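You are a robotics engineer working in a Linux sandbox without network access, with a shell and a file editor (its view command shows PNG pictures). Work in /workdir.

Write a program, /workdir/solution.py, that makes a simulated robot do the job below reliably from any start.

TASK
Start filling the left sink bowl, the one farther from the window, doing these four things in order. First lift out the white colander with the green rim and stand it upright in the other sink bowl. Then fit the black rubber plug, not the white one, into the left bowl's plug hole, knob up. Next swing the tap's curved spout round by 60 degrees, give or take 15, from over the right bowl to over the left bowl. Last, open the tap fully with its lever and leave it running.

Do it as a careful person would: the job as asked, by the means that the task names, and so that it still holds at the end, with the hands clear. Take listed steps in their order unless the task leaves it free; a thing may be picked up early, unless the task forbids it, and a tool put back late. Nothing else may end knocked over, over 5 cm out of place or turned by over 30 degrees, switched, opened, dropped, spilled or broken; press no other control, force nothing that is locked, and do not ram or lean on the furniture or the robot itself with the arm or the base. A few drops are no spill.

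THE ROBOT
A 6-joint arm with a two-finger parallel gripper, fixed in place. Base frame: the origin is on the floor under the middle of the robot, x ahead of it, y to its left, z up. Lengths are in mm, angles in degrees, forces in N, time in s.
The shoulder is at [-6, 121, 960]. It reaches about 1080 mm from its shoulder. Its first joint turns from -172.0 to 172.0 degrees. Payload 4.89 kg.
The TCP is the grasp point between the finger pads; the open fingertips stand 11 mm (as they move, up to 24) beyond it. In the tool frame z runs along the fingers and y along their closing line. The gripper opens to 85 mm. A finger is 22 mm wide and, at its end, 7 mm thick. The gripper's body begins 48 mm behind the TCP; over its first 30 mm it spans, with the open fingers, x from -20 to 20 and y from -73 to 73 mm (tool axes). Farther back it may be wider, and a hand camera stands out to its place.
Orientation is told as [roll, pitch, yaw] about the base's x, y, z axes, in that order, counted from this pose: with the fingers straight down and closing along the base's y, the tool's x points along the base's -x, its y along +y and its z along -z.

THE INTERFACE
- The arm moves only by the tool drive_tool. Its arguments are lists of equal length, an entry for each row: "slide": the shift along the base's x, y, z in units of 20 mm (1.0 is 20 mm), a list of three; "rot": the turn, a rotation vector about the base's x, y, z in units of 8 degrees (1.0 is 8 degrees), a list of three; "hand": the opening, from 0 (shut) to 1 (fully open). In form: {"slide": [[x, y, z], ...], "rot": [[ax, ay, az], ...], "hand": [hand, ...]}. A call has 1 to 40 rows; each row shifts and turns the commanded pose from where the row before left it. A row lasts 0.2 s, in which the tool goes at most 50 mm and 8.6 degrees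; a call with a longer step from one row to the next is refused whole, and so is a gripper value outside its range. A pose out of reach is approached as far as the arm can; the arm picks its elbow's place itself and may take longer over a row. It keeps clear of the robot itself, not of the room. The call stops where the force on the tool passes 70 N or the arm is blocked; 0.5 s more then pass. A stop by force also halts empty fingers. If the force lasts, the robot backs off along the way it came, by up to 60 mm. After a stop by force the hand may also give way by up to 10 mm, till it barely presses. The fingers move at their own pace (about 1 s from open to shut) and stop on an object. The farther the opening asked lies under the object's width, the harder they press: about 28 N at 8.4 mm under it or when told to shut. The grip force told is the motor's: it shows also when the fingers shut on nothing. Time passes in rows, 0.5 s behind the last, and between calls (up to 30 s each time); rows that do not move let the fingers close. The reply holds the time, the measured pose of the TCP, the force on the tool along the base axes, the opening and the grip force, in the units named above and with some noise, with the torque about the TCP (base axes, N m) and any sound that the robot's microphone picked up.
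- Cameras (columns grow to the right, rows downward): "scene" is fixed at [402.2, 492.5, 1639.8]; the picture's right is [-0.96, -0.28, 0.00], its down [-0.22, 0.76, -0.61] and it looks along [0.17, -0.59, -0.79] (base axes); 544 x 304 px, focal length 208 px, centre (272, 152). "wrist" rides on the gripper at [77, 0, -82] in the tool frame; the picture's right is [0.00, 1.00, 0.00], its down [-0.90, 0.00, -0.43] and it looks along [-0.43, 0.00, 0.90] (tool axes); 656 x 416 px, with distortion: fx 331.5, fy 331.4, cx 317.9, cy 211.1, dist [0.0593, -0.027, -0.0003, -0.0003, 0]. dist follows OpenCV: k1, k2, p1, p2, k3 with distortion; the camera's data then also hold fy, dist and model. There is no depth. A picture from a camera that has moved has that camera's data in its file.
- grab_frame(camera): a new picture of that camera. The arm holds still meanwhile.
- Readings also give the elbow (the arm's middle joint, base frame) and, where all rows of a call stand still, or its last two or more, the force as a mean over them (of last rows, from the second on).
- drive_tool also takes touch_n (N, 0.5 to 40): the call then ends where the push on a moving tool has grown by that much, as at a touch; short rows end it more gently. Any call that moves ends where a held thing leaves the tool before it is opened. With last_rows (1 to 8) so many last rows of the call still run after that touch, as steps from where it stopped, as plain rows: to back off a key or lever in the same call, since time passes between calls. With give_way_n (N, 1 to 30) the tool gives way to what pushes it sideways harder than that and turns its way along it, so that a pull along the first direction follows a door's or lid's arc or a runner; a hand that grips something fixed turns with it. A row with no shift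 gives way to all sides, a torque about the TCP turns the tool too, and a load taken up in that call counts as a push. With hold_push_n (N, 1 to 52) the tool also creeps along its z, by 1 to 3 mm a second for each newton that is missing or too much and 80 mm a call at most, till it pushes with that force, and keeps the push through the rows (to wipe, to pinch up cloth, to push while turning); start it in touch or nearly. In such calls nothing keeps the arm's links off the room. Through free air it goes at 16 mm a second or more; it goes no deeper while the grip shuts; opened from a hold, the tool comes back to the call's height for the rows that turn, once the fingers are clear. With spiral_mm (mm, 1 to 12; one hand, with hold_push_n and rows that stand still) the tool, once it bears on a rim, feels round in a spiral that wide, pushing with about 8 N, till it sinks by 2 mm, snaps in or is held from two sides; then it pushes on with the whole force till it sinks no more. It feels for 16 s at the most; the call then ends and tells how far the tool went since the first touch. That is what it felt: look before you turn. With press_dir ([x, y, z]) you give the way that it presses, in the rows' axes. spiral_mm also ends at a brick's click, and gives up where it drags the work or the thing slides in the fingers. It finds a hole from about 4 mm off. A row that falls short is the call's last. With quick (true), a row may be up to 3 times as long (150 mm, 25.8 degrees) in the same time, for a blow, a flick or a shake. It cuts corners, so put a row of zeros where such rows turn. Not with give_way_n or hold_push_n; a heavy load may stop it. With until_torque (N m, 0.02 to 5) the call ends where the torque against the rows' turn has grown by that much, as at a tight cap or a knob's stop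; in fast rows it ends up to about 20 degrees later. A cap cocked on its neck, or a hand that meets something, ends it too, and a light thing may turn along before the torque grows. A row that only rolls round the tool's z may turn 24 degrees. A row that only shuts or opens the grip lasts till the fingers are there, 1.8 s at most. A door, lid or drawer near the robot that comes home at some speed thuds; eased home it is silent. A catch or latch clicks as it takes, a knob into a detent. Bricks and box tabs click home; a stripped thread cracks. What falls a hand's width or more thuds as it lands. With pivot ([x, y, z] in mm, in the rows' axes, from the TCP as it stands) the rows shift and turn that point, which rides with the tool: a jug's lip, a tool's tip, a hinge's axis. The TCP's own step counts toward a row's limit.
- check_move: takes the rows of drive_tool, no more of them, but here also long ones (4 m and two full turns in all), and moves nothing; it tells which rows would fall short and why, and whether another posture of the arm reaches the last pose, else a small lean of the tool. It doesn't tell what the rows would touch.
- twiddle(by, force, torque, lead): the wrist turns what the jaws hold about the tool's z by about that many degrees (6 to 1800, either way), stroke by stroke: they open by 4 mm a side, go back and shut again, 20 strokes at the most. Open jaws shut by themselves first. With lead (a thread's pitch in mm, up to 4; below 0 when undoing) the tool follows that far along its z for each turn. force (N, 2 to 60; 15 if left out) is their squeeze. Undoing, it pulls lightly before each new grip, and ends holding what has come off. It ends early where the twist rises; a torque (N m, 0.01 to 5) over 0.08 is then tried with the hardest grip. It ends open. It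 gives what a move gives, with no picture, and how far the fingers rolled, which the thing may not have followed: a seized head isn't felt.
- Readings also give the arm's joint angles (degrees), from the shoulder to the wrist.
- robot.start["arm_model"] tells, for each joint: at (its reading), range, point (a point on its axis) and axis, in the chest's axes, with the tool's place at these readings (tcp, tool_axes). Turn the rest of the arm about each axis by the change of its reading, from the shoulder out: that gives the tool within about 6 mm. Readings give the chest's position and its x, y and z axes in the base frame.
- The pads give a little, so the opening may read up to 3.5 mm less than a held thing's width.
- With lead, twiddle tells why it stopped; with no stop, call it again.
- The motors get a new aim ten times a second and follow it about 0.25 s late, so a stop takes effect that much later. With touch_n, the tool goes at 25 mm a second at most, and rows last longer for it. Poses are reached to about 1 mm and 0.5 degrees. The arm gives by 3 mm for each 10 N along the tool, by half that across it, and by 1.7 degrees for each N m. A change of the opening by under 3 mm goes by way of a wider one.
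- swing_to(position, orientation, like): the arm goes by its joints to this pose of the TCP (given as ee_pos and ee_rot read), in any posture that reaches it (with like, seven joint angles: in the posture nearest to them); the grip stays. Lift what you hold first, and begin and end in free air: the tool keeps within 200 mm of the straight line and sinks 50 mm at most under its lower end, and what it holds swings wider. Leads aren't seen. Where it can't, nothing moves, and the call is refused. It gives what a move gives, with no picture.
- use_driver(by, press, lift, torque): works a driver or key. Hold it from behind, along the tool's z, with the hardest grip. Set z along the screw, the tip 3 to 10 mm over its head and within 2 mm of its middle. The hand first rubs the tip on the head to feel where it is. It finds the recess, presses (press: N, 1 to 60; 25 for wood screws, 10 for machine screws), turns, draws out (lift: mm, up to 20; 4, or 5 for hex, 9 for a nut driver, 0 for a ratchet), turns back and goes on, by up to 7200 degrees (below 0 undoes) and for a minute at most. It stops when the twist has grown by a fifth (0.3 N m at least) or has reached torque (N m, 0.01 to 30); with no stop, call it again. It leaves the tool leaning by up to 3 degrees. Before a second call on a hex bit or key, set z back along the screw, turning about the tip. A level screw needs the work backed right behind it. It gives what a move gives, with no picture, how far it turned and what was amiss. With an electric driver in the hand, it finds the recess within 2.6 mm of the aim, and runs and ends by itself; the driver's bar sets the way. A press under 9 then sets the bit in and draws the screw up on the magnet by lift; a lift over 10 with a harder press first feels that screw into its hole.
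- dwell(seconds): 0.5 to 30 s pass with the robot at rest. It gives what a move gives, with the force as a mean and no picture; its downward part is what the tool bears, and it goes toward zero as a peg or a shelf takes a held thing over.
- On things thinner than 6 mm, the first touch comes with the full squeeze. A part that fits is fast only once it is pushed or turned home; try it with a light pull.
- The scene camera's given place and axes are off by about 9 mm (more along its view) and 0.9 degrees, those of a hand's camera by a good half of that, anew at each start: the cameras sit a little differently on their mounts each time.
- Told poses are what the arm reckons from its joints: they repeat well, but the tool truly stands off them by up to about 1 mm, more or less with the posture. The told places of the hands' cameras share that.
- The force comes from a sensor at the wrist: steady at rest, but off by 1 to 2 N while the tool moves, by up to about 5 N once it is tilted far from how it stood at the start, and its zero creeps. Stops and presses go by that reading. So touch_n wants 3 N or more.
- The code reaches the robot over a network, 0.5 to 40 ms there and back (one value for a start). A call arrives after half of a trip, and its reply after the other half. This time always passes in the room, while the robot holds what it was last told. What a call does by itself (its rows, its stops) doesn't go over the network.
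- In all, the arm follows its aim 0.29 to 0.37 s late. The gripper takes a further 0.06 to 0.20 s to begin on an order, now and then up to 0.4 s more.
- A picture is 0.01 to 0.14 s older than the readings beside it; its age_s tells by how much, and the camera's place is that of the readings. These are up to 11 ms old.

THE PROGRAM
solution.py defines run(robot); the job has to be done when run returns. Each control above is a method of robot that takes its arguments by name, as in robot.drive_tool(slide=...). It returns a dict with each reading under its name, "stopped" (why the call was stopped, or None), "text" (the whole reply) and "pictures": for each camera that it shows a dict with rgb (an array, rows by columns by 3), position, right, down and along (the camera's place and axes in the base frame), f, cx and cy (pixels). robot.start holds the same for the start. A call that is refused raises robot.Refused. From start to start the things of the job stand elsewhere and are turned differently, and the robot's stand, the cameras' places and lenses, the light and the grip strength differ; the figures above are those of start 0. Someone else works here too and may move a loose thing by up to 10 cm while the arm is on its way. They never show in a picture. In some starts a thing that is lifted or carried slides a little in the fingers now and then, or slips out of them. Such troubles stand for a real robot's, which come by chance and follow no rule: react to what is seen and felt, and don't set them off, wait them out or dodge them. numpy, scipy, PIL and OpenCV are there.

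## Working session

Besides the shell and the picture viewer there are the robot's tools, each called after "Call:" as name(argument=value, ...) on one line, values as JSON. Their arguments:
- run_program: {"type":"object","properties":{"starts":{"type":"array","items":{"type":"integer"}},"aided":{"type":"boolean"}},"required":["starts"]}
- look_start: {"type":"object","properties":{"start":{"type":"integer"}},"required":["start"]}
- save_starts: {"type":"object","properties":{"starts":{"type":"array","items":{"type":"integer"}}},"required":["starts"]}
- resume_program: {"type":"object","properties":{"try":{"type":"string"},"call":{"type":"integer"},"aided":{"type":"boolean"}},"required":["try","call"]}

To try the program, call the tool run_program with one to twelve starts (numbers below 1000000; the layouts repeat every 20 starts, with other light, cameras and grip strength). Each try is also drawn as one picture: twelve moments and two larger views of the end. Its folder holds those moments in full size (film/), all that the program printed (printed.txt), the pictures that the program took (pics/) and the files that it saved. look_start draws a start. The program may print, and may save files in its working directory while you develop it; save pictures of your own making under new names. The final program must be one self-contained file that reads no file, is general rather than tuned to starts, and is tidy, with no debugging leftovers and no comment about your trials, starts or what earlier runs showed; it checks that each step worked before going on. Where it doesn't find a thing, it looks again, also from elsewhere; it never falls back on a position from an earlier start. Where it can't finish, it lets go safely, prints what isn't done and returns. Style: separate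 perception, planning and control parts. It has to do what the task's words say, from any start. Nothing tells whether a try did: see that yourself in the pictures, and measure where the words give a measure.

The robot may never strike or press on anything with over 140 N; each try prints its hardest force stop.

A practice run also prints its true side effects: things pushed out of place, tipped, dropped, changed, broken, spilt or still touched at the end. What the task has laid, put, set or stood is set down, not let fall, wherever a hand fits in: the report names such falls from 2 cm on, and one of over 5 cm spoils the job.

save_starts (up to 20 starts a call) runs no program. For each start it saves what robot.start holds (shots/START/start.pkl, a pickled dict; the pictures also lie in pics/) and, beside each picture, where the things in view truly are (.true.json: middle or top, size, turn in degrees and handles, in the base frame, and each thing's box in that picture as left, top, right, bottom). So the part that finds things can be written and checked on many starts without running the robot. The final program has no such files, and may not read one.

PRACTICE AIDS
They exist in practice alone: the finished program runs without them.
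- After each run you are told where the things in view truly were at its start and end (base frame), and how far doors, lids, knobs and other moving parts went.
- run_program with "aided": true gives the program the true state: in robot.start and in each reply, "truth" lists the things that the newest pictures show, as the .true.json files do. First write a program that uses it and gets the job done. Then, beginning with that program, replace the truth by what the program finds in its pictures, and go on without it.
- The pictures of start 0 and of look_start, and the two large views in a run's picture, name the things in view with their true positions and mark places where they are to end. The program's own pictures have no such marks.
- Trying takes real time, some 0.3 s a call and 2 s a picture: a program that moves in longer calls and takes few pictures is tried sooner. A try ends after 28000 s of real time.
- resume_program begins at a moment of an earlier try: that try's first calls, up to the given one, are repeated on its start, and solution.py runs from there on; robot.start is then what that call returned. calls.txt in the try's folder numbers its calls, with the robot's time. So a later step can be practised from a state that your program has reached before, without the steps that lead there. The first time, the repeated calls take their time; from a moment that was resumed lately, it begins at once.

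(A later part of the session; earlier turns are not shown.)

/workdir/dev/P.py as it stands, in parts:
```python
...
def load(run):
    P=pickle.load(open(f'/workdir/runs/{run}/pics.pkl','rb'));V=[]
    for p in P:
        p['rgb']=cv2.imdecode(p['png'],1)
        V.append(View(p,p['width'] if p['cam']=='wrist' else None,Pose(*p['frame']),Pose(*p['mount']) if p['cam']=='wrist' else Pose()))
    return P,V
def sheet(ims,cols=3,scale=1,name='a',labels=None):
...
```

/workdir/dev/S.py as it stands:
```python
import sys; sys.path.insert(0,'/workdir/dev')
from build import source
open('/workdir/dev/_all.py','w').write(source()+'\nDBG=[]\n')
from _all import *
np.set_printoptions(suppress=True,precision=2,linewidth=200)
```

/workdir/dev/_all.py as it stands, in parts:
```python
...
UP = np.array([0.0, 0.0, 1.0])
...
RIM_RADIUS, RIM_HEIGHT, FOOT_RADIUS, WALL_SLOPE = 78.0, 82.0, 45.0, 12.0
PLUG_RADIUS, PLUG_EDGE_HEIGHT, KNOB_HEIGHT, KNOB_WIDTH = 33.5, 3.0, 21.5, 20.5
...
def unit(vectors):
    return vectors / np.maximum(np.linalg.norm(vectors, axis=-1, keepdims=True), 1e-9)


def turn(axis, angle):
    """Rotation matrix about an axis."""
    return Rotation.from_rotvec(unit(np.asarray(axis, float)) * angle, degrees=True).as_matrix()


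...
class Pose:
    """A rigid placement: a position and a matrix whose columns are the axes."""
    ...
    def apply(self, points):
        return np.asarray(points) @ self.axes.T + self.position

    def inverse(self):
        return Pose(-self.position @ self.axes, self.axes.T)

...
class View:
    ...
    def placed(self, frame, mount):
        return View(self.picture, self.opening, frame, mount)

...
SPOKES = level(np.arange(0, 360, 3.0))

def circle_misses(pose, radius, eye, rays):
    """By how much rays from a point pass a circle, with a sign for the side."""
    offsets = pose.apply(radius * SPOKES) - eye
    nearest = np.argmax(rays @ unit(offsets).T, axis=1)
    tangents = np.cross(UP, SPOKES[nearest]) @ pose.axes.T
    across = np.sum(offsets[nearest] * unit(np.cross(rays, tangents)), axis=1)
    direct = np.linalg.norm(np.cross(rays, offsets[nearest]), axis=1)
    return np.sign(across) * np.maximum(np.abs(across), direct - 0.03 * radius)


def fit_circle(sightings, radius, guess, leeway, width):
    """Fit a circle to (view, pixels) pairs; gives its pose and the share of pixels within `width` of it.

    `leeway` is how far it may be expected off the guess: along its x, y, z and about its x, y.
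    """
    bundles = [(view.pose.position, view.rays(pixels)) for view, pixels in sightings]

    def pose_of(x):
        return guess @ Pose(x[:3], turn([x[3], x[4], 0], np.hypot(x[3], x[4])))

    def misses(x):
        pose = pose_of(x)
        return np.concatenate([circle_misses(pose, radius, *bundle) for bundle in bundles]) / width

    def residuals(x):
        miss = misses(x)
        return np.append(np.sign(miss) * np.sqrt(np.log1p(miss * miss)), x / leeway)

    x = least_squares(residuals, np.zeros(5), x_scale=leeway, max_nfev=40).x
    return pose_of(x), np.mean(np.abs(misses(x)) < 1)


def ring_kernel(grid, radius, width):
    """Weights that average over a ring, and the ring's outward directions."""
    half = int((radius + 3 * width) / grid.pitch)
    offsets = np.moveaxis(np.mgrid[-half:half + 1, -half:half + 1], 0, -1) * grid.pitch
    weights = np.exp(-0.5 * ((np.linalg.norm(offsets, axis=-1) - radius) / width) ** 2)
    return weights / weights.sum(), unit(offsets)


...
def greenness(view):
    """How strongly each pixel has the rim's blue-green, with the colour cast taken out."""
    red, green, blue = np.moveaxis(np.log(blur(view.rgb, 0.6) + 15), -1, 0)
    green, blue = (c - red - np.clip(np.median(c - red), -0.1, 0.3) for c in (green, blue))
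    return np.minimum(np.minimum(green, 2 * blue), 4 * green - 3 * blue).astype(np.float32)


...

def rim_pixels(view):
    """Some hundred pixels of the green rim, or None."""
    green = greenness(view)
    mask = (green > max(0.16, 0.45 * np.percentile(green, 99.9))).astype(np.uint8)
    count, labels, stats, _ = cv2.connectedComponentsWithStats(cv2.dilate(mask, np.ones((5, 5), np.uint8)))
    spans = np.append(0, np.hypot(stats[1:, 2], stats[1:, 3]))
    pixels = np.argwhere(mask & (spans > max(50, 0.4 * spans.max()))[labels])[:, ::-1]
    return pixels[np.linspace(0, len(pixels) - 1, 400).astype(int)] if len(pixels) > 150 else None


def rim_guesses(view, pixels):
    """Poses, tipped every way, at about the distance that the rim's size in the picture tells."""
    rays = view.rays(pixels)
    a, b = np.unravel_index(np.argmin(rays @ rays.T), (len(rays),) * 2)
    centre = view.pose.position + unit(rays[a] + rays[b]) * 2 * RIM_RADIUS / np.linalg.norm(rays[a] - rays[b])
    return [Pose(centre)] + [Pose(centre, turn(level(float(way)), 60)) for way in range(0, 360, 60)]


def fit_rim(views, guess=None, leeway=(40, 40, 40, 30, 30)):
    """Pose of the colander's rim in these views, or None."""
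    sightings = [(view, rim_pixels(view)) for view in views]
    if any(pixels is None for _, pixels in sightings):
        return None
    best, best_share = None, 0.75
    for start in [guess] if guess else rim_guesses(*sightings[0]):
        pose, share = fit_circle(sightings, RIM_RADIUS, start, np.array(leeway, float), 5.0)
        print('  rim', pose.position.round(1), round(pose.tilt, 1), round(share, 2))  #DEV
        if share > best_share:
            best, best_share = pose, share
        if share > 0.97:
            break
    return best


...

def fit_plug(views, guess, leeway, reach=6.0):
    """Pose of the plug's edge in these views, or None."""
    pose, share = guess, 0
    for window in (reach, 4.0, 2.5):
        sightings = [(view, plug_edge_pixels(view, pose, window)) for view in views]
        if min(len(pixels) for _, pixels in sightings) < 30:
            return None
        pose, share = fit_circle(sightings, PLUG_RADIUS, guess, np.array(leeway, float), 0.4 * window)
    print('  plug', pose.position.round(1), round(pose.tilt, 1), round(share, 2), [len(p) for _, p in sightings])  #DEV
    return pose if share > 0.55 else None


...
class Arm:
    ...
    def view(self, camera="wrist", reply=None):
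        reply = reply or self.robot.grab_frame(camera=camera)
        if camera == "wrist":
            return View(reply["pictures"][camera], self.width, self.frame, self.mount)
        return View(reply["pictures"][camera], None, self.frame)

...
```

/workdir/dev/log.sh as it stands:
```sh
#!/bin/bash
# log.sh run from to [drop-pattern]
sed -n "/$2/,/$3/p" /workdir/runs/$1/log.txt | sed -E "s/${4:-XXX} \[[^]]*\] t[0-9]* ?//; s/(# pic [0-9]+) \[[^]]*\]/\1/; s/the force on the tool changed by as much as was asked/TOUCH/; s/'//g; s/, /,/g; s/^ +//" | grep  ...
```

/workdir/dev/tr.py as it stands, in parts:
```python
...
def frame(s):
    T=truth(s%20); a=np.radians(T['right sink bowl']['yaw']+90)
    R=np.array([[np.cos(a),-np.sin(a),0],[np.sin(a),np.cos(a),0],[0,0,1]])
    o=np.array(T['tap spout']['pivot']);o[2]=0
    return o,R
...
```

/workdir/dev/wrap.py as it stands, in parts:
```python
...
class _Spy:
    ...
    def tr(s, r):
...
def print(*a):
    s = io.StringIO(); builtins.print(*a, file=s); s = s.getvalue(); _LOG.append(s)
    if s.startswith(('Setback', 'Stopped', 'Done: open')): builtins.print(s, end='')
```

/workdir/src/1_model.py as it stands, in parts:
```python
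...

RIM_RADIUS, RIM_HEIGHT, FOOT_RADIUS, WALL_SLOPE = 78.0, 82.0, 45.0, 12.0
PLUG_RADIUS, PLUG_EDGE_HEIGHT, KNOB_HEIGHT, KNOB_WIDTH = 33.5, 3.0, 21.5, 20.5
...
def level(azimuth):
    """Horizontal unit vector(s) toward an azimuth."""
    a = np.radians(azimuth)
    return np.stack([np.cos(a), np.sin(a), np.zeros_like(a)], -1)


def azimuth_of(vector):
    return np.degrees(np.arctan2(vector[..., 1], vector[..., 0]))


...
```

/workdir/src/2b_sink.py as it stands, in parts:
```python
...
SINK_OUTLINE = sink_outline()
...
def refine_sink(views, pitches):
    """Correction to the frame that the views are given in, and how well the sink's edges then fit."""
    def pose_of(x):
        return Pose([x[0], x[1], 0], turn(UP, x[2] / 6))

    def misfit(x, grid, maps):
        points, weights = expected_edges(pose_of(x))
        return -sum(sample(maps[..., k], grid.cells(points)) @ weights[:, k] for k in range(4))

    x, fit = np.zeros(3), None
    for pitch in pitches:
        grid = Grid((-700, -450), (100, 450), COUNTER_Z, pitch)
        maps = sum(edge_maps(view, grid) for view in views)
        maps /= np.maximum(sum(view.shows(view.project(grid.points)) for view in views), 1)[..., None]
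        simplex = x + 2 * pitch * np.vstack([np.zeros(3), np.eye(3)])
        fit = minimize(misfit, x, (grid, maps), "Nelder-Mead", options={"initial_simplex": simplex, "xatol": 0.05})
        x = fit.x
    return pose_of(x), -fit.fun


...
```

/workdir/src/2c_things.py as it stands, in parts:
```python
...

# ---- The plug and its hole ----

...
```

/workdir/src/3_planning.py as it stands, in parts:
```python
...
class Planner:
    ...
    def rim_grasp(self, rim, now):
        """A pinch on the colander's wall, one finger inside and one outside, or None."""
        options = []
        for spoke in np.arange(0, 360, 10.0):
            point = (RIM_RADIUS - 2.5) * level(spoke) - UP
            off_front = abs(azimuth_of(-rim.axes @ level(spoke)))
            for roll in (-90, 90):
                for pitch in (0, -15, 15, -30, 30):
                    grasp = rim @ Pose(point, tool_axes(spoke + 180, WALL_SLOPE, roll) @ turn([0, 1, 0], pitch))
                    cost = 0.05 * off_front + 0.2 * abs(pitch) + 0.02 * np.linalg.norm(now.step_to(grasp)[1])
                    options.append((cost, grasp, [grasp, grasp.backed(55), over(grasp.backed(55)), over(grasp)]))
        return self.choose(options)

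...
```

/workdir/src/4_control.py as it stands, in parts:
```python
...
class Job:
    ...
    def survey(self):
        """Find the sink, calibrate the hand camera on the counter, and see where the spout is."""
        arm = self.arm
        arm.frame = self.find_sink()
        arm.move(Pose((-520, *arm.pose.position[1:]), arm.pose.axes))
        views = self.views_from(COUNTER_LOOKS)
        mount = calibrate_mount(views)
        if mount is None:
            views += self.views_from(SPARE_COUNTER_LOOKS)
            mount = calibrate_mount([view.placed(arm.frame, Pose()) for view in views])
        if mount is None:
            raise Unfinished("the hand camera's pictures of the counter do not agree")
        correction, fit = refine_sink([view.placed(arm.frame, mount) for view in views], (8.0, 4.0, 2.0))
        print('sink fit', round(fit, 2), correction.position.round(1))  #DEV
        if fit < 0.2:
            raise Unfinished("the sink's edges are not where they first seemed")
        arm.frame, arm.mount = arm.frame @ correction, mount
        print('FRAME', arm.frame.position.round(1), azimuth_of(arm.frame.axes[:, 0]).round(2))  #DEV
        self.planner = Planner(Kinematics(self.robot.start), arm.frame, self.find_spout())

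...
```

View /workdir/dev/a.png

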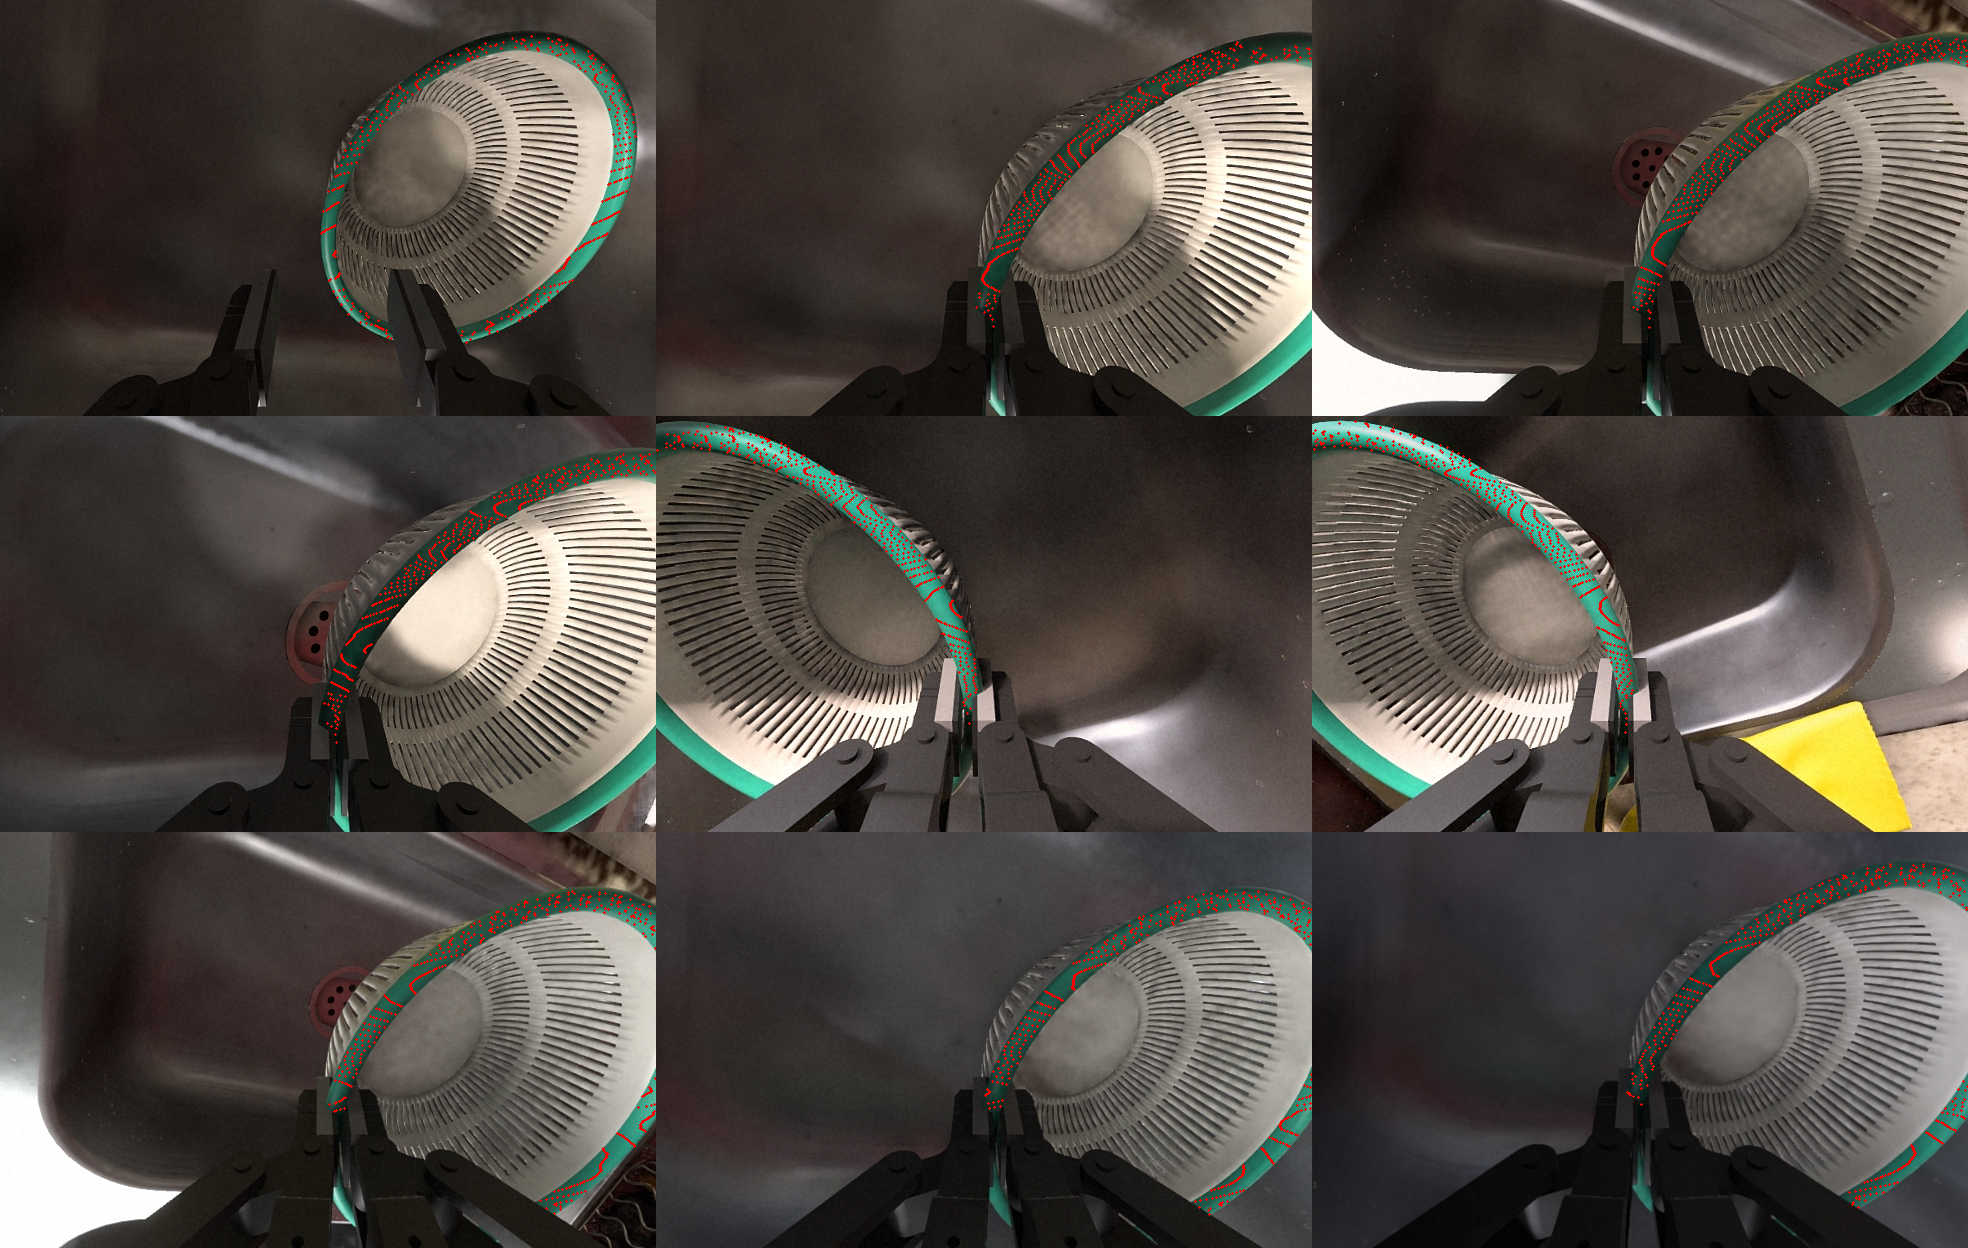

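```bash
cd /workdir && python3 - <<'E'
p='src/2c_things.py';t=open(p).read()
a=t.index('def circle_misses');b=t.index('def ring_kernel')
t=t[:a]+'''def circle_misses(pose, radius, eye, rays):
    """Angles (in radians) by which rays from a point pass a circle, with a sign for the side."""
    sights = unit(pose.apply(radius * SPOKES) - eye)
    nearest = np.argmax(rays @ sights.T, axis=1)
    tangents = np.cross(UP, SPOKES[nearest]) @ pose.axes.T
    across = np.sum(sights[nearest] * unit(np.cross(rays, tangents)), axis=1)
    direct = np.linalg.norm(rays - sights[nearest], axis=1)
    spacing = np.linalg.norm(sights[nearest] - sights[nearest - 1], axis=1)
    return np.sign(across) * np.maximum(np.abs(across), direct - 0.6 * spacing)


def fit_circle(sightings, radius, width, guess, leeway, pivot=None):
    """Fit a circle to (view, pixels) pairs; gives its pose and the share of pixels within `width` of it.

    `leeway` is how far it may be expected off the guess, along and about the axes of `pivot`
    (its own, if none is given).
    """
    pivot, leeway = pivot or guess, np.array(leeway, float)
    bundles = [(view.pose.position, view.rays(pixels)) for view, pixels in sightings]

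    def pose_of(x):
        return pivot @ Pose(x[:3], turn(x[3:], np.linalg.norm(x[3:]))) @ pivot.inverse() @ guess

    def misses(x):
        pose = pose_of(x)
        return np.concatenate([circle_misses(pose, radius, eye, rays) * np.linalg.norm(guess.position - eye)
                               for eye, rays in bundles]) / width

    def residuals(x):
        miss = misses(x)
        return np.append(np.sign(miss) * np.sqrt(np.log1p(miss * miss)), x / leeway)

    x = least_squares(residuals, np.zeros(6), x_scale=leeway, max_nfev=40).x
    return pose_of(x), np.mean(np.abs(misses(x)) < 1)


'''+t[b:]
a=t.index('def rim_pixels');b=t.index('def rim_guesses')
t=t[:a]+'''def rim_pixels(view):
    """Pixels along the middle of the green rim, or None."""
    green = greenness(view)
    mask = (green > max(0.16, 0.4 * np.percentile(green, 99.9))).astype(np.uint8)
    mask = cv2.morphologyEx(mask, cv2.MORPH_CLOSE, np.ones((3, 3), np.uint8))
    _, labels, stats, _ = cv2.connectedComponentsWithStats(cv2.dilate(mask, np.ones((5, 5), np.uint8)))
    spans = np.append(0, np.hypot(stats[1:, 2], stats[1:, 3]))
    depth = cv2.distanceTransform(mask & (spans > max(50, 0.2 * spans.max()))[labels], cv2.DIST_L2, 5)
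    cells = np.argwhere((depth > 0) & (depth > cv2.dilate(depth, np.ones((7, 7), np.uint8)) - 0.8))
    cells = cells[np.minimum(cells, depth.shape - cells).min(1) > depth[tuple(cells.T)] + 2]
    return cells[np.linspace(0, len(cells) - 1, 250).astype(int), ::-1] if len(cells) > 80 else None


'''+t[b:]
t=t.replace('def fit_rim(views, guess=None, leeway=(40, 40, 40, 30, 30)):','def fit_rim(views, guess=None, leeway=(40, 40, 40, 30, 30, 1), pivot=None):')
t=t.replace('fit_circle(sightings, RIM_RADIUS, start, np.array(leeway, float), 5.0)','fit_circle(sightings, RIM_RADIUS, 3.0, start, leeway, pivot)')
t=t.replace('def fit_plug(views, guess, leeway, reach=6.0):','def fit_plug(views, guess, leeway, pivot=None, reach=6.0):')
t=t.replace('fit_circle(sightings, PLUG_RADIUS, guess, np.array(leeway, float), 0.4 * window)','fit_circle(sightings, PLUG_RADIUS, 0.4 * window, guess, leeway, pivot)')
open(p,'w').write(t)
E
cat >> dev/P.py <<'E'
import _all
def quiet(): _all.print=lambda *a:None
def true(p,name):
    for t in p['truth'] or []:
        if t['name']==name: return Pose(*p['frame']).inverse().apply(t['centre']),t['tilt']
    return None,None
E
cat > dev/t5.py <<'E'
from P import *
quiet()
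for s in (1,2,4,5,6,7,8,9,10):
    P,V=load(f'009_start{s}');held=None;print('==',s)
    for i,p in enumerate(P):
        c,t=true(p,'colander');T=Pose(*p['tool']);r=None
        if p['by'][-2]=='find_colander':
            r=fit_rim([V[i]]);k='one'
            if P[i-1]['by'][-2]=='find_colander': r=fit_rim([V[i-1],V[i]]);k='two'
        elif p['by'][-1]=='pick_colander': r=fit_rim([V[i]]);k='near';held=None
        elif p['by'][-1]=='held_colander':
            if held is None: held=T.inverse()@Pose(c+40*UP)
            r=fit_rim([V[i]],T@held,(3,1.5,6,2,12,1),T);k='held'
        else: continue
        print(i,k,None if r is None else ((r.apply((0,0,-40))-c).round(1).tolist(),round(float(r.tilt),1),t),end='; ')
    print()
E
python3 dev/t5.py
```

```text
== 1
7 one ([-3.7, -3.5, 5.7], 0.4, 0); 8 two ([-2.3, -2.0, 3.4], 1.3, 0); 9 near ([-3.1, -1.0, 1.5], 0.2, 0); 10 held ([0.2, 0.4, -1.2], 1.0, 2); 11 held ([-0.4, 0.5, -1.0], 1.3, 2); 12 held ([-1.5, -0.1, -0.6], 2.9, 3); 13 held ([-0.2, -0.1, -1.9], 2.3, 2); 14 held ([-1.3, -0.2, -0.0], 1.3, 2); 15 one ([-2.9, -1.9, 5.0], 0.6, 0); 16 two ([-1.8, -1.1, 2.8], 1.5, 0); 
== 2
7 one ([-2.1, -1.2, 4.5], 0.2, 0); 8 two ([-0.9, 0.3, 2.4], 2.3, 0); 9 near ([-2.5, 1.2, 1.4], 0.1, 0); 10 held ([-2.9, 0.6, -0.2], 1.7, 1); 11 held ([-2.3, 1.4, -0.4], 1.5, 1); 12 held ([-1.7, 0.9, -0.3], 1.1, 1); 13 held ([-0.5, 1.5, -1.5], 2.5, 2); 14 held ([-3.0, 1.0, 0.1], 1.2, 2); 15 one ([-2.9, 0.7, 4.3], 0.4, 0); 16 two ([-1.7, 1.4, 2.2], 1.3, 0); 
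== 4
7 one ([-2.7, -1.6, 4.7], 0.1, 0); 8 two ([-1.8, -0.6, 3.0], 1.8, 0); 9 near ([-3.7, -0.4, 0.4], 0.1, 0); 10 held ([-1.1, -0.1, -2.8], 0.4, 1); 11 held ([-0.8, -0.1, -2.8], 0.4, 1); 12 held ([-0.6, 0.8, -2.8], 3.4, 3); 13 held ([0.0, 0.5, -3.0], 4.2, 3); 14 held ([-1.3, 0.7, -1.8], 6.3, 6); 15 one ([-3.8, -0.9, 3.9], 0.3, 0); 16 two ([-3.3, -0.3, 2.1], 0.8, 0); 
== 5
7 one ([-3.4, -3.9, 4.1], 0.5, 0); 8 two ([-2.0, -2.3, 1.5], 2.1, 0); 9 near ([-4.2, 10.0, 0.7], 0.8, 0); 10 one ([-2.6, -1.4, 2.7], 1.2, 0); 11 two ([-2.1, -1.1, 2.2], 1.7, 0); 12 near ([-2.9, -0.2, 0.5], 0.5, 0); 13 held ([-1.9, -0.9, -1.0], 0.6, 1); 14 held ([-1.7, -1.0, -1.3], 0.6, 1); 15 held ([-1.1, -1.2, -1.7], 2.5, 3); 16 held ([-0.4, -0.5, -1.9], 3.2, 4); 17 held ([-1.5, 0.3, -1.4], 3.3, 4); 18 one ([-3.5, -2.5, 3.6], 0.4, 0); 19 two ([-2.3, -1.7, 1.2], 1.4, 0); 
== 6
7 one None; 8 two ([10.8, 0.8, 3.3], 35.0, 0); 9 near ([0.4, -0.3, 0.4], 1.3, 0); 10 one None; 11 two ([-0.8, -1.5, 2.8], 1.2, 0); 12 near ([-1.7, -0.9, 1.1], 0.2, 0); 13 held ([0.3, -0.5, -1.1], 0.6, 1); 14 held ([-0.3, 0.2, -0.6], 1.0, 1); 15 held ([-0.5, 0.2, -0.1], 11.9, 11); 16 held ([0.2, 0.4, -0.3], 17.1, 16); 17 one ([-0.9, -1.6, 2.6], 1.0, 0); 18 two ([-0.2, -0.6, 0.9], 1.6, 0); 19 near ([-0.9, -0.9, 0.5], 0.6, 0); 20 held ([-0.5, -0.6, -0.0], 0.8, 1); 21 held ([1.4, 0.9, -2.2], 2.0, 2); 22 held ([1.2, -0.6, -2.2], 8.8, 9); 23 held ([0.7, 0.7, -1.0], 10.1, 10); 24 held ([-0.2, 1.1, -0.6], 10.0, 9); 25 one ([-0.7, -1.3, 2.7], 1.2, 0); 26 two ([-0.1, -0.4, 1.1], 1.5, 0); 27 near ([-0.4, -0.4, 0.3], 0.8, 0); 28 held ([0.6, 0.4, -1.2], 1.0, 1); 29 held ([0.5, -0.3, -1.2], 1.5, 2); 30 held ([0.5, -0.1, -0.9], 9.0, 9); 31 held ([1.9, 0.8, -1.1], 9.0, 9); 32 held ([-0.2, 0.7, -1.3], 11.3, 12); 33 one ([-1.2, -0.1, 2.7], 1.2, 0);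 34 two ([-0.8, 0.6, 1.7], 1.9, 0); 
== 7
7 one ([-1.0, -1.7, 4.0], 1.0, 0); 8 two ([-0.3, -0.5, 3.1], 2.5, 0); 9 near ([-2.1, -1.1, 1.3], 0.1, 0); 10 held ([-0.5, -0.3, -1.6], 1.0, 1); 11 held ([0.4, -0.3, -1.1], 1.2, 1); 12 held ([0.1, 0.5, -1.7], 5.0, 5); 13 held ([0.8, -0.1, -1.6], 4.1, 4); 14 held ([-0.8, -0.5, -1.2], 3.4, 3); 15 one ([-1.7, -0.7, 4.4], 0.8, 0); 16 two ([-1.2, -0.4, 2.4], 1.1, 0); 
== 8
7 one ([-3.4, -2.9, 3.7], 0.1, 0); 8 two ([-2.3, -2.0, 2.6], 0.8, 0); 9 near ([-2.4, -0.3, 1.7], 0.3, 0); 10 held ([0.4, 0.0, -1.6], 0.7, 2); 11 one ([10.3, 5.0, 12.7], 46.1, 0); 12 two ([-1.7, -1.4, 2.8], 1.7, 0); 13 near ([-2.8, 0.3, 1.5], 0.2, 0); 14 held ([-0.0, -1.0, -1.6], 0.5, 1); 15 held ([-0.4, -0.4, -1.0], 1.2, 1); 16 held ([-0.6, -0.5, -1.7], 2.2, 2); 17 held ([-1.1, -1.4, -0.3], 2.1, 1); 18 held ([-0.9, -0.8, -0.8], 2.5, 2); 19 one ([-2.3, -1.7, 4.6], 0.6, 0); 20 two ([-1.2, -1.0, 2.8], 1.6, 0); 
== 9
7 one ([-2.2, -1.3, 4.5], 1.6, 0); 8 two ([-0.7, 0.7, 2.3], 4.1, 0); 9 near ([-2.3, 1.8, 1.3], 1.6, 0); 10 one ([-2.3, -1.9, 5.2], 8.0, 0); 11 two ([-0.9, 1.2, 3.1], 2.4, 0); 12 near ([-1.9, 0.8, -0.0], 0.2, 0); 13 held ([-1.3, -0.0, -1.5], 1.2, 2); 14 held ([-1.4, -0.9, -1.5], 0.3, 2); 15 held ([-0.6, -1.8, -0.6], 15.7, 14); 16 one ([-4.6, 1.0, 3.7], 0.3, 0); 17 two ([-1.6, 1.3, 1.7], 2.6, 0); 18 near ([-4.0, 2.3, 2.2], 1.1, 0); 19 held ([-1.9, 1.0, -0.3], 1.1, 1); 20 held ([-2.1, 0.8, -0.6], 1.4, 1); 21 held ([-1.2, 0.5, -0.8], 2.4, 2); 22 held ([-1.4, 1.3, -0.3], 2.1, 2); 23 held ([-1.4, 0.3, -1.4], 3.9, 3); 24 one ([-3.0, 0.9, 3.3], 0.5, 0); 25 two ([-2.0, 1.8, 1.8], 1.5, 0); 
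== 10
7 one ([-2.5, -2.6, 5.3], 0.6, 0); 8 two ([-0.0, -1.1, 2.0], 2.2, 0); 9 near ([-2.2, 0.1, 1.8], 0.6, 0); 10 held ([-0.9, -0.0, -0.8], 1.0, 1); 11 held ([-1.9, 0.5, 0.0], 0.8, 1); 12 held ([-1.1, 0.3, -1.2], 3.1, 3); 13 held ([-1.0, -0.3, -0.7], 2.0, 2); 14 held ([-0.7, -0.6, -1.0], 2.2, 2); 15 one ([-1.9, -0.6, 3.3], 0.8, 0); 16 two ([-1.0, 0.0, 2.0], 1.7, 0); 
```

```bash
cd /workdir && dev/log.sh 009_start8 'Done: find' 'Done: stand' plug | head -48; grep -h HELD runs/009_start{2,4,5,7,8,9,10}/log.txt | grep -o 'w [0-9.]* \|HELD\[[^]]*\]' | tr -d '\n' | sed 's/HELD//g; s/, /,/g' | fold -w 4000
```

```text
Done: find the sink
> t26 n10  [-196.0,105.0,1059.6] F [-0.5,-0.8,0.8] w 85.3 el 41.7 nder [-121,131,797] t0 
# pic 7 nder [-121,131,797] t0 
rim [-125.5  127.6  842.1] 0.6 1.0
> t29 n11  [-177.3,97.0,1019.9] F [-0.3,-0.8,0.5] w 85.3 el 41.5 nder [-121,131,797] t0 
# pic 8 nder [-121,131,797] t0 
rim [-124.6  128.4  840.8] 0.5 1.0
> t32 n12  [-212.2,128.0,892.7] F [-0.2,-0.2,0.4] w 40.5 el 47.6 nder [-121,131,797] t0 
# pic 9 nder [-121,131,797] t0 
rim [-124.2  130.5  839.2] 0.3 1.0
> t36 n11 {touch_n: 6.0} [-199.9,128.5,839.4] F [-0.4,-0.9,0.0] w 40.5 el 46.7 nder [-121,131,797] t0 
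> t38 n3  [-199.6,128.7,840.1] F [-0.2,-1.2,2.0] w 5.7 el 47.3 nder [-122,129,798] t0 HELD[0,66,58] 
> t39 n4  [-199.4,128.9,859.6] F [-0.3,-0.6,-1.1] w 5.1 el 45.7 nder [-122,129,811] t2 HELD[-1,65,64] 
# pic 10 nder [-122,129,811] t2 
rim [-124.2  128.9  852.2] 2.9 1.0
> t41 n10  [-199.2,128.8,967.2] F [-0.7,-0.6,-0.3] w 0.0 el 36.2 nder [-165,131,797] t0 stopped in row 8: the held thing left the tool
Setback: a move ended early: stopped in row 8: the held thing left the tool; the commanded pose is now the measured one
> t44 n10 {touch_n: 20.0} [-210.2,128.1,1015.7] F [-0.7,-0.6,0.0] w 0.0 el 33.7 nder [-165,131,797] t0 
> t48 n18  [-195.9,99.1,1060.4] F [-0.6,-0.3,-0.2] w 0.0 el 17.8 nder [-165,131,797] t0 
# pic 11 nder [-165,131,797] t0 
rim [-168.8  128.3  842.3] 0.5 1.0
> t52 n11  [-187.6,109.0,1021.2] F [-1.0,-0.2,0.0] w 0.0 el 20.8 nder [-165,131,797] t0 
# pic 12 nder [-165,131,797] t0 
rim [-168.3  129.   840.4] 1.1 1.0
> t55 n12  [-256.4,129.4,891.8] F [0.0,-0.6,0.1] w 40.0 el 60.6 nder [-165,131,797] t0 
# pic 13 nder [-165,131,797] t0 
rim [-168.3  131.2  838.9] 0.5 1.0
> t58 n11 {touch_n: 6.0} [-243.6,128.9,838.6] F [0.0,-0.3,0.1] w 40.0 el 60.1 nder [-165,131,797] t0 
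> t60 n3  [-243.6,128.9,838.9] F [-0.3,-0.1,1.0] w 5.1 el 60.3 nder [-166,130,798] t0 HELD[1,65,58] 
> t62 n4  [-243.9,128.6,859.0] F [-0.2,-0.4,-0.7] w 5.1 el 59.4 nder [-166,130,817] t1 HELD[1,66,59] 
# pic 14 nder [-166,130,817] t1 
rim [-169.5  129.   857.9] 1.7 1.0
> t64 n10  [-243.9,129.1,1020.3] F [-0.4,-0.4,-1.5] w 5.1 el 45.9 nder [-166,131,977] t1 HELD[1,65,60] 
# pic 15 nder [-166,131,977] t1 
rim [-168.8  131.5 1017.8] 2.8 1.0
> t68 n15  [-266.5,-180.4,1023.2] F [-0.5,-1.3,-0.8] w 5.1 el 75.9 nder [-193,-151,984] t2 HELD[1,65,59] 
# pic 16 nder [-193,-151,984] t2 
rim [-196.9 -152.6 1023.4] 0.9 1.0
> t70 n6  [-266.4,-180.2,948.5] F [-0.9,-0.4,-0.4] w 4.9 el 81.9 nder [-194,-150,908] t1 HELD[3,65,60] 
# pic 17 nder [-194,-150,908] t1 
rim [-198.2 -151.4  949.8] 1.9 1.0
> t72 n7  [-265.3,-180.9,861.5] F [-0.4,-1.2,-0.2] w 4.9 el 86.4 nder [-193,-150,822] t2 HELD[2,65,60] 
# pic 18 nder [-193,-150,822] t2 
rim [-197.3 -152.5  862.7] 0.6 1.0
> t74 n3  [-265.4,-180.7,851.3] F [-0.3,-1.0,-0.4] w 4.9 el 86.9 nder [-193,-150,812] t2 HELD[2,65,59] 
> t77 n19 {touch_n: 3.5} [-265.4,-181.0,838.1] F [-0.4,-0.4,1.1] w 4.9 el 87.5 nder [-193,-150,799] t2 HELD[3,65,59] stopped in row 12: TOUCH
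stand at [-0.4 -0.6  1.9]
> t79 n3  [-265.4,-180.9,838.1] F [-0.4,-0.4,0.5] w 40.0 el 87.2 nder [-192,-149,797] t0 
w 5.1 [-1,66,57]w 5.1 [-2,66,56]w 5.1 [-2,65,57]w 5.1 [-1,65,58]w 5.1 [-2,65,57]w 5.1 [-2,65,57]w 5.1 [-2,65,57]w 5.1 [-2,65,57]w 20.8 [1,0,23]w 20.8 [1,0,22]w 20.8 [1,0,22]w 20.8 [1,0,23]w 20.8 [1,0,22]w 20.8 [2,0,23]w 20.8 [1,1,22]w 3.3 [-5,66,57]w 3.3 [-5,65,57]w 3.3 [-4,66,57]w 3.3 [-5,65,58]w 3.3 [-5,65,58]w 3.3 [-5,65,59]w 3.3 [-6,65,58]w 3.3 [-6,65,58]w 20.5 [-1,1,23]w 20.5 [-1,1,23]w 20.5 [-1,0,23]w 20.5 [-1,0,23]w 20.5 [-1,0,23]w 20.5 [-1,0,22]w 20.5 [-1,0,22]w 3.1 [-5,66,54]w 3.1 [-5,66,55]w 3.1 [-5,66,55]w 3.1 [-5,65,55]w 3.1 [-6,65,55]w 3.1 [-6,65,55]w 3.1 [-6,66,55]w 3.1 [-6,65,54]w 19.9 [-4,0,24]w 19.9 [-3,0,24]w 19.9 [-3,0,24]w 19.9 [-3,-1,23]w 19.9 [-3,-1,24]w 19.9 [-3,0,24]w 19.9 [-3,0,24]w 3.2 [-6,64,57]w 3.2 [-6,65,58]w 3.2 [-5,64,58]w 2.9 [-4,65,61]w 2.9 [-3,65,61]w 2.9 [-4,65,60]w 2.9 [-4,65,61]w 2.9 [-4,65,60]w 20.0 [1,1,23]w 20.0 [1,0,23]w 20.0 [2,0,23]w 20.0 [1,0,24]w 20.0 [2,0,23]w 20.0 [1,0,23]w 20.0 [1,0,23]w 5.7 [0,66,58]w 5.1 [-1,65,64]w 5.1 [1,65,58]w 5.1 [1,66,59]w 5.1 [1,65,60]w 5.1 [1,65,59]w 4.9 [3,65,60]w 4.9 [2,65,60]w 4.9 [2,65,59]w 4.9 [3,65,59]w 20.5 [1,0,25]w 20.5 [0,0,26]w 20.5 [0,0,26]w 20.5 [1,0,25]w 20.5 [0,0,25]w 20.5 [0,0,25]w 20.5 [0,0,25]w 4.8 [3,-65,57]w 5.3 [4,-65,58]w 5.3 [4,-65,58]w 5.3 [4,-65,58]w 5.3 [4,-65,57]w 2.9 [3,65,56]w 2.9 [4,65,56]w 2.9 [3,65,55]w 2.9 [4,65,56]w 2.9 [3,64,56]w 2.9 [4,65,56]w 2.9 [4,65,62]w 2.9 [4,65,61]w 20.9 [1,0,22]w 20.4 [2,0,22]w 20.4 [1,0,22]w 20.4 [1,0,22]w 20.4 [1,1,22]w 20.4 [1,0,23]w 20.4 [1,0,22]w 2.8 [4,65,58]w 2.8 [4,65,58]w 2.8 [3,65,58]w 2.8 [3,65,58]w 2.8 [4,65,58]w 2.8 [4,65,58]w 2.8 [4,65,57]w 2.8 [4,65,58]w 19.9 [1,0,23]w 19.9 [1,0,23]w 19.9 [1,1,22]w 19.9 [1,1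,23]w 19.9 [1,1,23]w 19.9 [1,0,23]w 19.9 [1,1,22]
```

```bash
cd /workdir && cat > dev/t4.py <<'E'
from P import *
ims=[]
for run,ids in (('009_start6',(7,8,10)),('009_start8',(11,)),('009_start9',(10,8))):
    P,V=load(run)
    for i in ids:
        im=P[i]['rgb'].copy();px=rim_pixels(V[i]);fit_rim([V[i]])
        for p in px: cv2.circle(im,p.tolist(),1,(255,0,0),-1)
        ims.append(im)
sheet(ims,3)
E
python3 dev/t4.py
```

```text
  rim [-138.5  128.4 1036.1] 51.9 0.57
  rim [-205.6  101.2 1034.2] 96.0 0.28
  rim [-161.   116.8 1066.4] 118.4 0.21
  rim [-168.9   58.5 1070.1] 72.1 0.21
  rim [-137.1  126.  1028.9] 49.6 0.57
  rim [-171.   118.3 1054.6] 63.6 0.25
  rim [-146.8   88.6 1011.9] 83.8 0.56
  rim [-110.4  166.4  841.1] 0.2 1.0
  rim [-150.7  131.7 1032.2] 47.4 0.53
  rim [-164.9   95.4 1015.9] 87.8 0.52
  rim [-173.9  150.5 1057. ] 71.4 0.2
  rim [-193.3  115.2 1035.2] 75.5 0.43
  rim [-183.8  112.6 1031.2] 76.6 0.42
  rim [-150.8  131.5 1032.1] 47.6 0.52
  rim [-165.1   95.3 1015.8] 87.9 0.52
  rim [-190.    92.5 1021.2] 47.4 0.62
  rim [-179.9  121.1  837.4] 46.1 0.93
  rim [-245.6   95.3 1055.7] 116.6 0.36
  rim [-204.2   54.9 1010.8] 97.1 0.6
  rim [-190.2   89.5 1022.8] 46.9 0.61
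  rim [-190.1   92.1 1021.5] 47.4 0.61
  rim [-206.1   52.6 1012.7] 83.8 0.59
  rim [-200.2  148.8  841.8] 8.0 1.0
  rim [-137.5  182.   840.9] 2.1 1.0
```

View /workdir/dev/a.png

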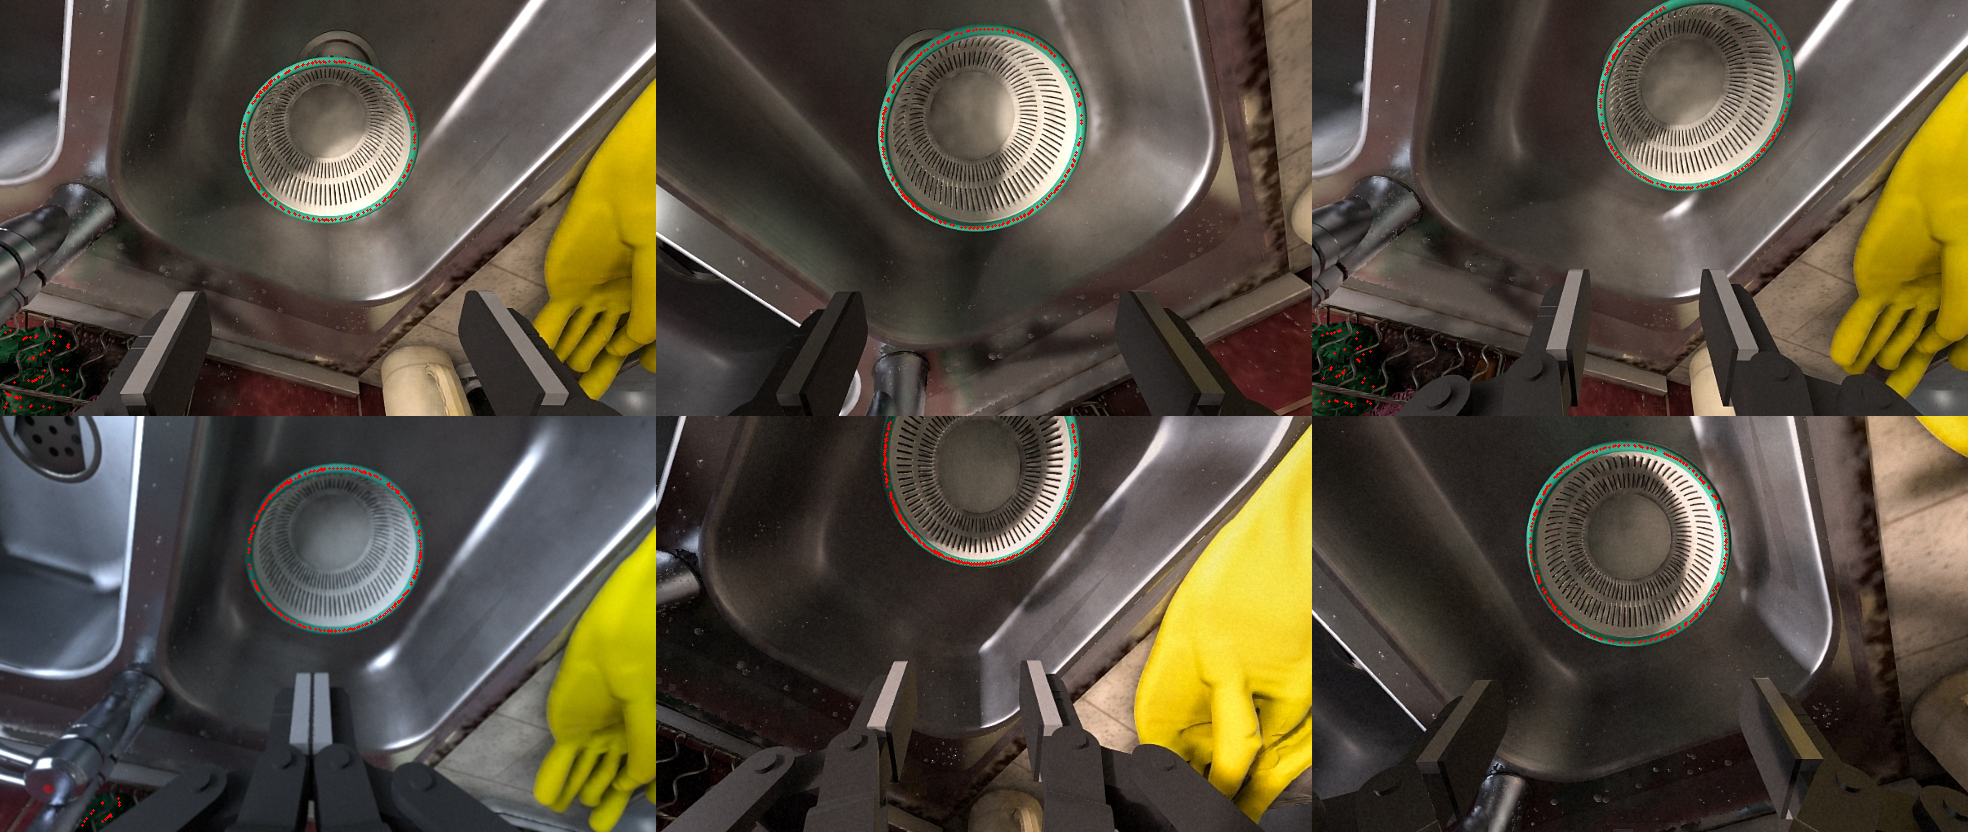

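```bash
cd /workdir && python3 - <<'E'
p='src/2c_things.py';t=open(p).read()
a=t.index('def rim_pixels');b=t.index('# ---- The plug and')
t=t[:a]+'''def rim_pixels(view, shortest):
    """Pixels along the middle of green bands, at least `shortest` times as long as the longest, or None."""
    green = greenness(view)
    mask = (green > max(0.16, 0.4 * np.percentile(green, 99.9))).astype(np.uint8)
    mask = cv2.morphologyEx(mask, cv2.MORPH_CLOSE, np.ones((3, 3), np.uint8))
    _, labels, stats, _ = cv2.connectedComponentsWithStats(cv2.dilate(mask, np.ones((5, 5), np.uint8)))
    spans = np.append(0, np.hypot(stats[1:, 2], stats[1:, 3]))
    depth = cv2.distanceTransform(mask & (spans > max(50, shortest * spans.max()))[labels], cv2.DIST_L2, 5)
    cells = np.argwhere((depth > 0) & (depth > cv2.dilate(depth, np.ones((7, 7), np.uint8)) - 0.8))
    cells = cells[np.minimum(cells, depth.shape - cells).min(1) > depth[tuple(cells.T)] + 2]
    return cells[np.linspace(0, len(cells) - 1, 250).astype(int), ::-1] if len(cells) > 80 else None


def rim_guesses(view, pixels):
    """Poses, tipped every way, at about the distance that the rim's size in the picture tells."""
    rays = view.rays(pixels)
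    a, b = np.unravel_index(np.argmin(rays @ rays.T), (len(rays),) * 2)
    centre = view.pose.position + unit(rays[a] + rays[b]) * 2 * RIM_RADIUS / np.linalg.norm(rays[a] - rays[b])
    return [Pose(centre)] + [Pose(centre, turn(level(float(way)), 60)) for way in range(0, 360, 60)]


def fit_rim(views, guess=None, leeway=(40, 40, 40, 30, 30, 1), pivot=None):
    """Pose of the colander's rim in these views, or None."""
    sightings = [(view, rim_pixels(view, 0.2 if guess else 0.7)) for view in views]
    if any(pixels is None for _, pixels in sightings):
        return None
    best, best_share = None, 0.7
    for start in [guess] if guess else rim_guesses(*sightings[-1]):
        pose, share = fit_circle(sightings, RIM_RADIUS, 3.0, start, leeway, pivot)
        print('  rim', pose.position.round(1), round(pose.tilt, 1), round(share, 2))  #DEV
        if share > best_share:
            best, best_share = pose, share + 0.03
        if best_share > 1:
            break
    return best


'''+t[b:]
open(p,'w').write(t)
p='src/2b_sink.py';t=open(p).read()
t=t.replace('''    x, fit = np.zeros(3), None
''','''    starts, fit = np.mgrid[-42:43:6, -42:43:6, -24:25:6].reshape(3, -1).T, None
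''').replace('''        simplex = x + 2 * pitch * np.vstack([np.zeros(3), np.eye(3)])
''','''        x = starts[np.argmin([misfit(start, grid, maps) for start in starts])]
        simplex = x + pitch * np.vstack([np.zeros(3), np.eye(3)])
''').replace('''        x = fit.x
    return pose_of(x), -fit.fun''','''        starts = [fit.x]
    return pose_of(fit.x), -fit.fun''').replace('''        return Pose([x[0], x[1], 0], turn(UP, x[2] / 6))''','''        return middle @ Pose([x[0], x[1], 0], turn(UP, x[2] / 6)) @ middle.inverse()''').replace('''edges then fit."""
''','''edges then fit."""
    middle = Pose(SINK_OUTLINE[0].mean(0))

''')
open(p,'w').write(t)
p='src/4_control.py';t=open(p).read()
t=t.replace("(8.0, 4.0, 2.0))","(4.0, 2.0))")
open(p,'w').write(t)
E
sed -i 's/WALL_SLOPE = 78.0/WALL_SLOPE = 78.6/' src/1_model.py; sed -i 's/(RIM_RADIUS - 2.5) \* level(spoke) - UP/(RIM_RADIUS - 3) * level(spoke) - 3 * UP/' src/3_planning.py
cat > dev/t6.py <<'E'
from P import *
import tr,time,glob
quiet()
E=[]
for run in sorted(glob.glob('runs/'+sys.argv[1]+'_start*')):
    s=int(run.split('start')[1]);P,V=load(run[5:])
    if len(P)<6: continue
    t=time.time()
    F=Pose(*P[0]['frame']);M=Pose(*P[5]['mount']);c,fit=refine_sink([v.placed(F,M) for v in V[:5]],(4.,2.))
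    e=Pose(*tr.frame(s)).inverse()@F@c;E.append([*e.position[:2],azimuth_of(e.axes[:,0])])
    print(s,np.round(E[-1],2),round(fit,2),round(time.time()-t,1))
print(np.mean(E,0),np.std(E,0))
E
python3 dev/t6.py 009; python3 dev/t5.py | tr ';' '\n' | grep -v held | tr -d '\n' | sed 's/, /,/g'
```

```text
1 [-3.87  0.23 -0.18] 0.57 0.5
10 [-2.89  0.85 -0.32] 0.5 0.4
2 [-3.84  4.39 -0.09] 0.56 0.4
4 [-4.85  1.77 -0.13] 0.58 0.4
5 [-4.8  -0.76 -0.37] 0.57 0.4
6 [-3.43  1.1  -0.45] 0.54 0.4
7 [-3.54  0.53 -0.22] 0.56 0.4
8 [-3.26  2.55  0.16] 0.58 0.4
9 [-4.75  1.36 -0.52] 0.6 0.4
[-3.91  1.33 -0.24] [0.68 1.4  0.2 ]
== 17 one ([-2.2,-2.7,2.4],0.2,0) 8 two ([-1.5,-1.8,1.3],1.1,0) 9 near ([-2.1,-1.3,0.4],0.2,0) 15 one ([-2.0,-1.7,2.7],0.6,0) 16 two ([-1.3,-1.2,1.3],1.1,0) == 27 one ([-1.5,-0.9,2.2],0.2,0) 8 two ([-0.7,0.2,0.6],1.7,0) 9 near ([-1.6,0.7,0.3],0.1,0) 15 one ([-2.0,0.8,1.9],0.4,0) 16 two ([-1.2,1.3,0.7],0.8,0) == 47 one ([-2.1,-1.4,2.3],0.1,0) 8 two ([-1.6,-0.7,1.1],1.2,0) 9 near ([-2.7,-0.7,-0.7],0.1,0) 15 one ([-3.0,-0.8,1.5],0.3,0) 16 two ([-2.7,-0.4,0.5],0.5,0) == 57 one ([-2.6,-3.4,1.9],0.5,0) 8 two ([-1.8,-2.3,0.1],1.3,0) 9 near ([-3.2,9.2,-0.4],0.8,0) 10 one ([-1.8,-1.4,0.4],1.2,0) 11 two ([-1.7,-1.2,0.2],1.4,0) 12 near ([-2.0,-0.8,-0.5],0.5,0) 18 one ([-2.6,-2.3,1.3],0.4,0) 19 two ([-1.9,-1.8,-0.2],0.9,0) == 67 one ([-1.9,-2.7,3.2],0.8,0) 8 two ([-0.5,-1.2,1.0],0.7,0) 9 near ([0.8,-0.6,-0.6],1.2,0) 10 one ([-0.6,-2.9,2.9],0.4,0) 11 two ([-0.2,-1.5,0.9],1.1,0) 12 near ([-0.7,-1.1,0.2],0.2,0) 17 one ([0.0,-1.2,0.3],1.0,0) 18 two ([0.3,-0.6,-0.5],1.2,0) 19 near ([0.1,-1.1,-0.4],0.6,0) 25 one ([0.3,-1.0,0.4],1.2,0) 26 two ([0.6,-0.4,-0.5],1.2,0) 27 near ([0.6,-0.9,-0.6],0.8,0) 33 one ([-0.5,0.1,0.4],1.2,0) 34 two ([-0.3,0.5,-0.1],1.6,0) == 77 one ([-0.5,-1.4,1.7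],1.0,0) 8 two ([-0.1,-0.6,1.2],1.9,0) 9 near ([-1.2,-1.2,0.3],0.1,0) 15 one ([-1.0,-0.7,2.1],0.8,0) 16 two ([-0.7,-0.5,0.8],0.8,0) == 87 one ([-2.1,-2.4,1.6],0.1,0) 8 two ([-1.4,-1.9,1.0],0.5,0) 9 near ([-1.6,-0.9,0.7],0.3,0) 11 one ([-1.8,-2.2,1.9],0.4,0) 12 two ([-1.1,-1.4,0.9],1.3,0) 13 near ([-1.9,-0.3,0.5],0.2,0) 19 one ([-1.4,-1.6,2.3],0.6,0) 20 two ([-0.7,-1.1,1.3],1.2,0) == 97 one ([-1.7,-0.9,2.1],1.6,0) 8 two ([-0.5,0.6,0.4],3.3,0) 9 near ([-1.8,1.0,0.4],1.4,0) 10 one ([-2.3,-1.8,2.8],8.0,0) 11 two ([-0.7,1.2,1.0],2.7,0) 12 near ([-0.8,0.9,-1.1],0.2,0) 16 one ([-3.5,0.9,1.3],0.3,0) 17 two ([-1.5,1.2,-0.0],1.6,0) 18 near ([-3.1,1.7,1.1],1.1,0) 24 one ([-2.2,1.1,0.9],0.5,0) 25 two ([-1.6,1.7,0.2],1.2,0) == 107 one ([-1.7,-2.3,3.0],0.6,0) 8 two ([0.2,-1.1,0.6],1.5,0) 9 near ([-1.3,-0.5,0.8],0.6,0) 15 one ([-1.0,-0.5,0.9],0.8,0) 16 two ([-0.5,-0.1,0.3],1.3,0) 
```

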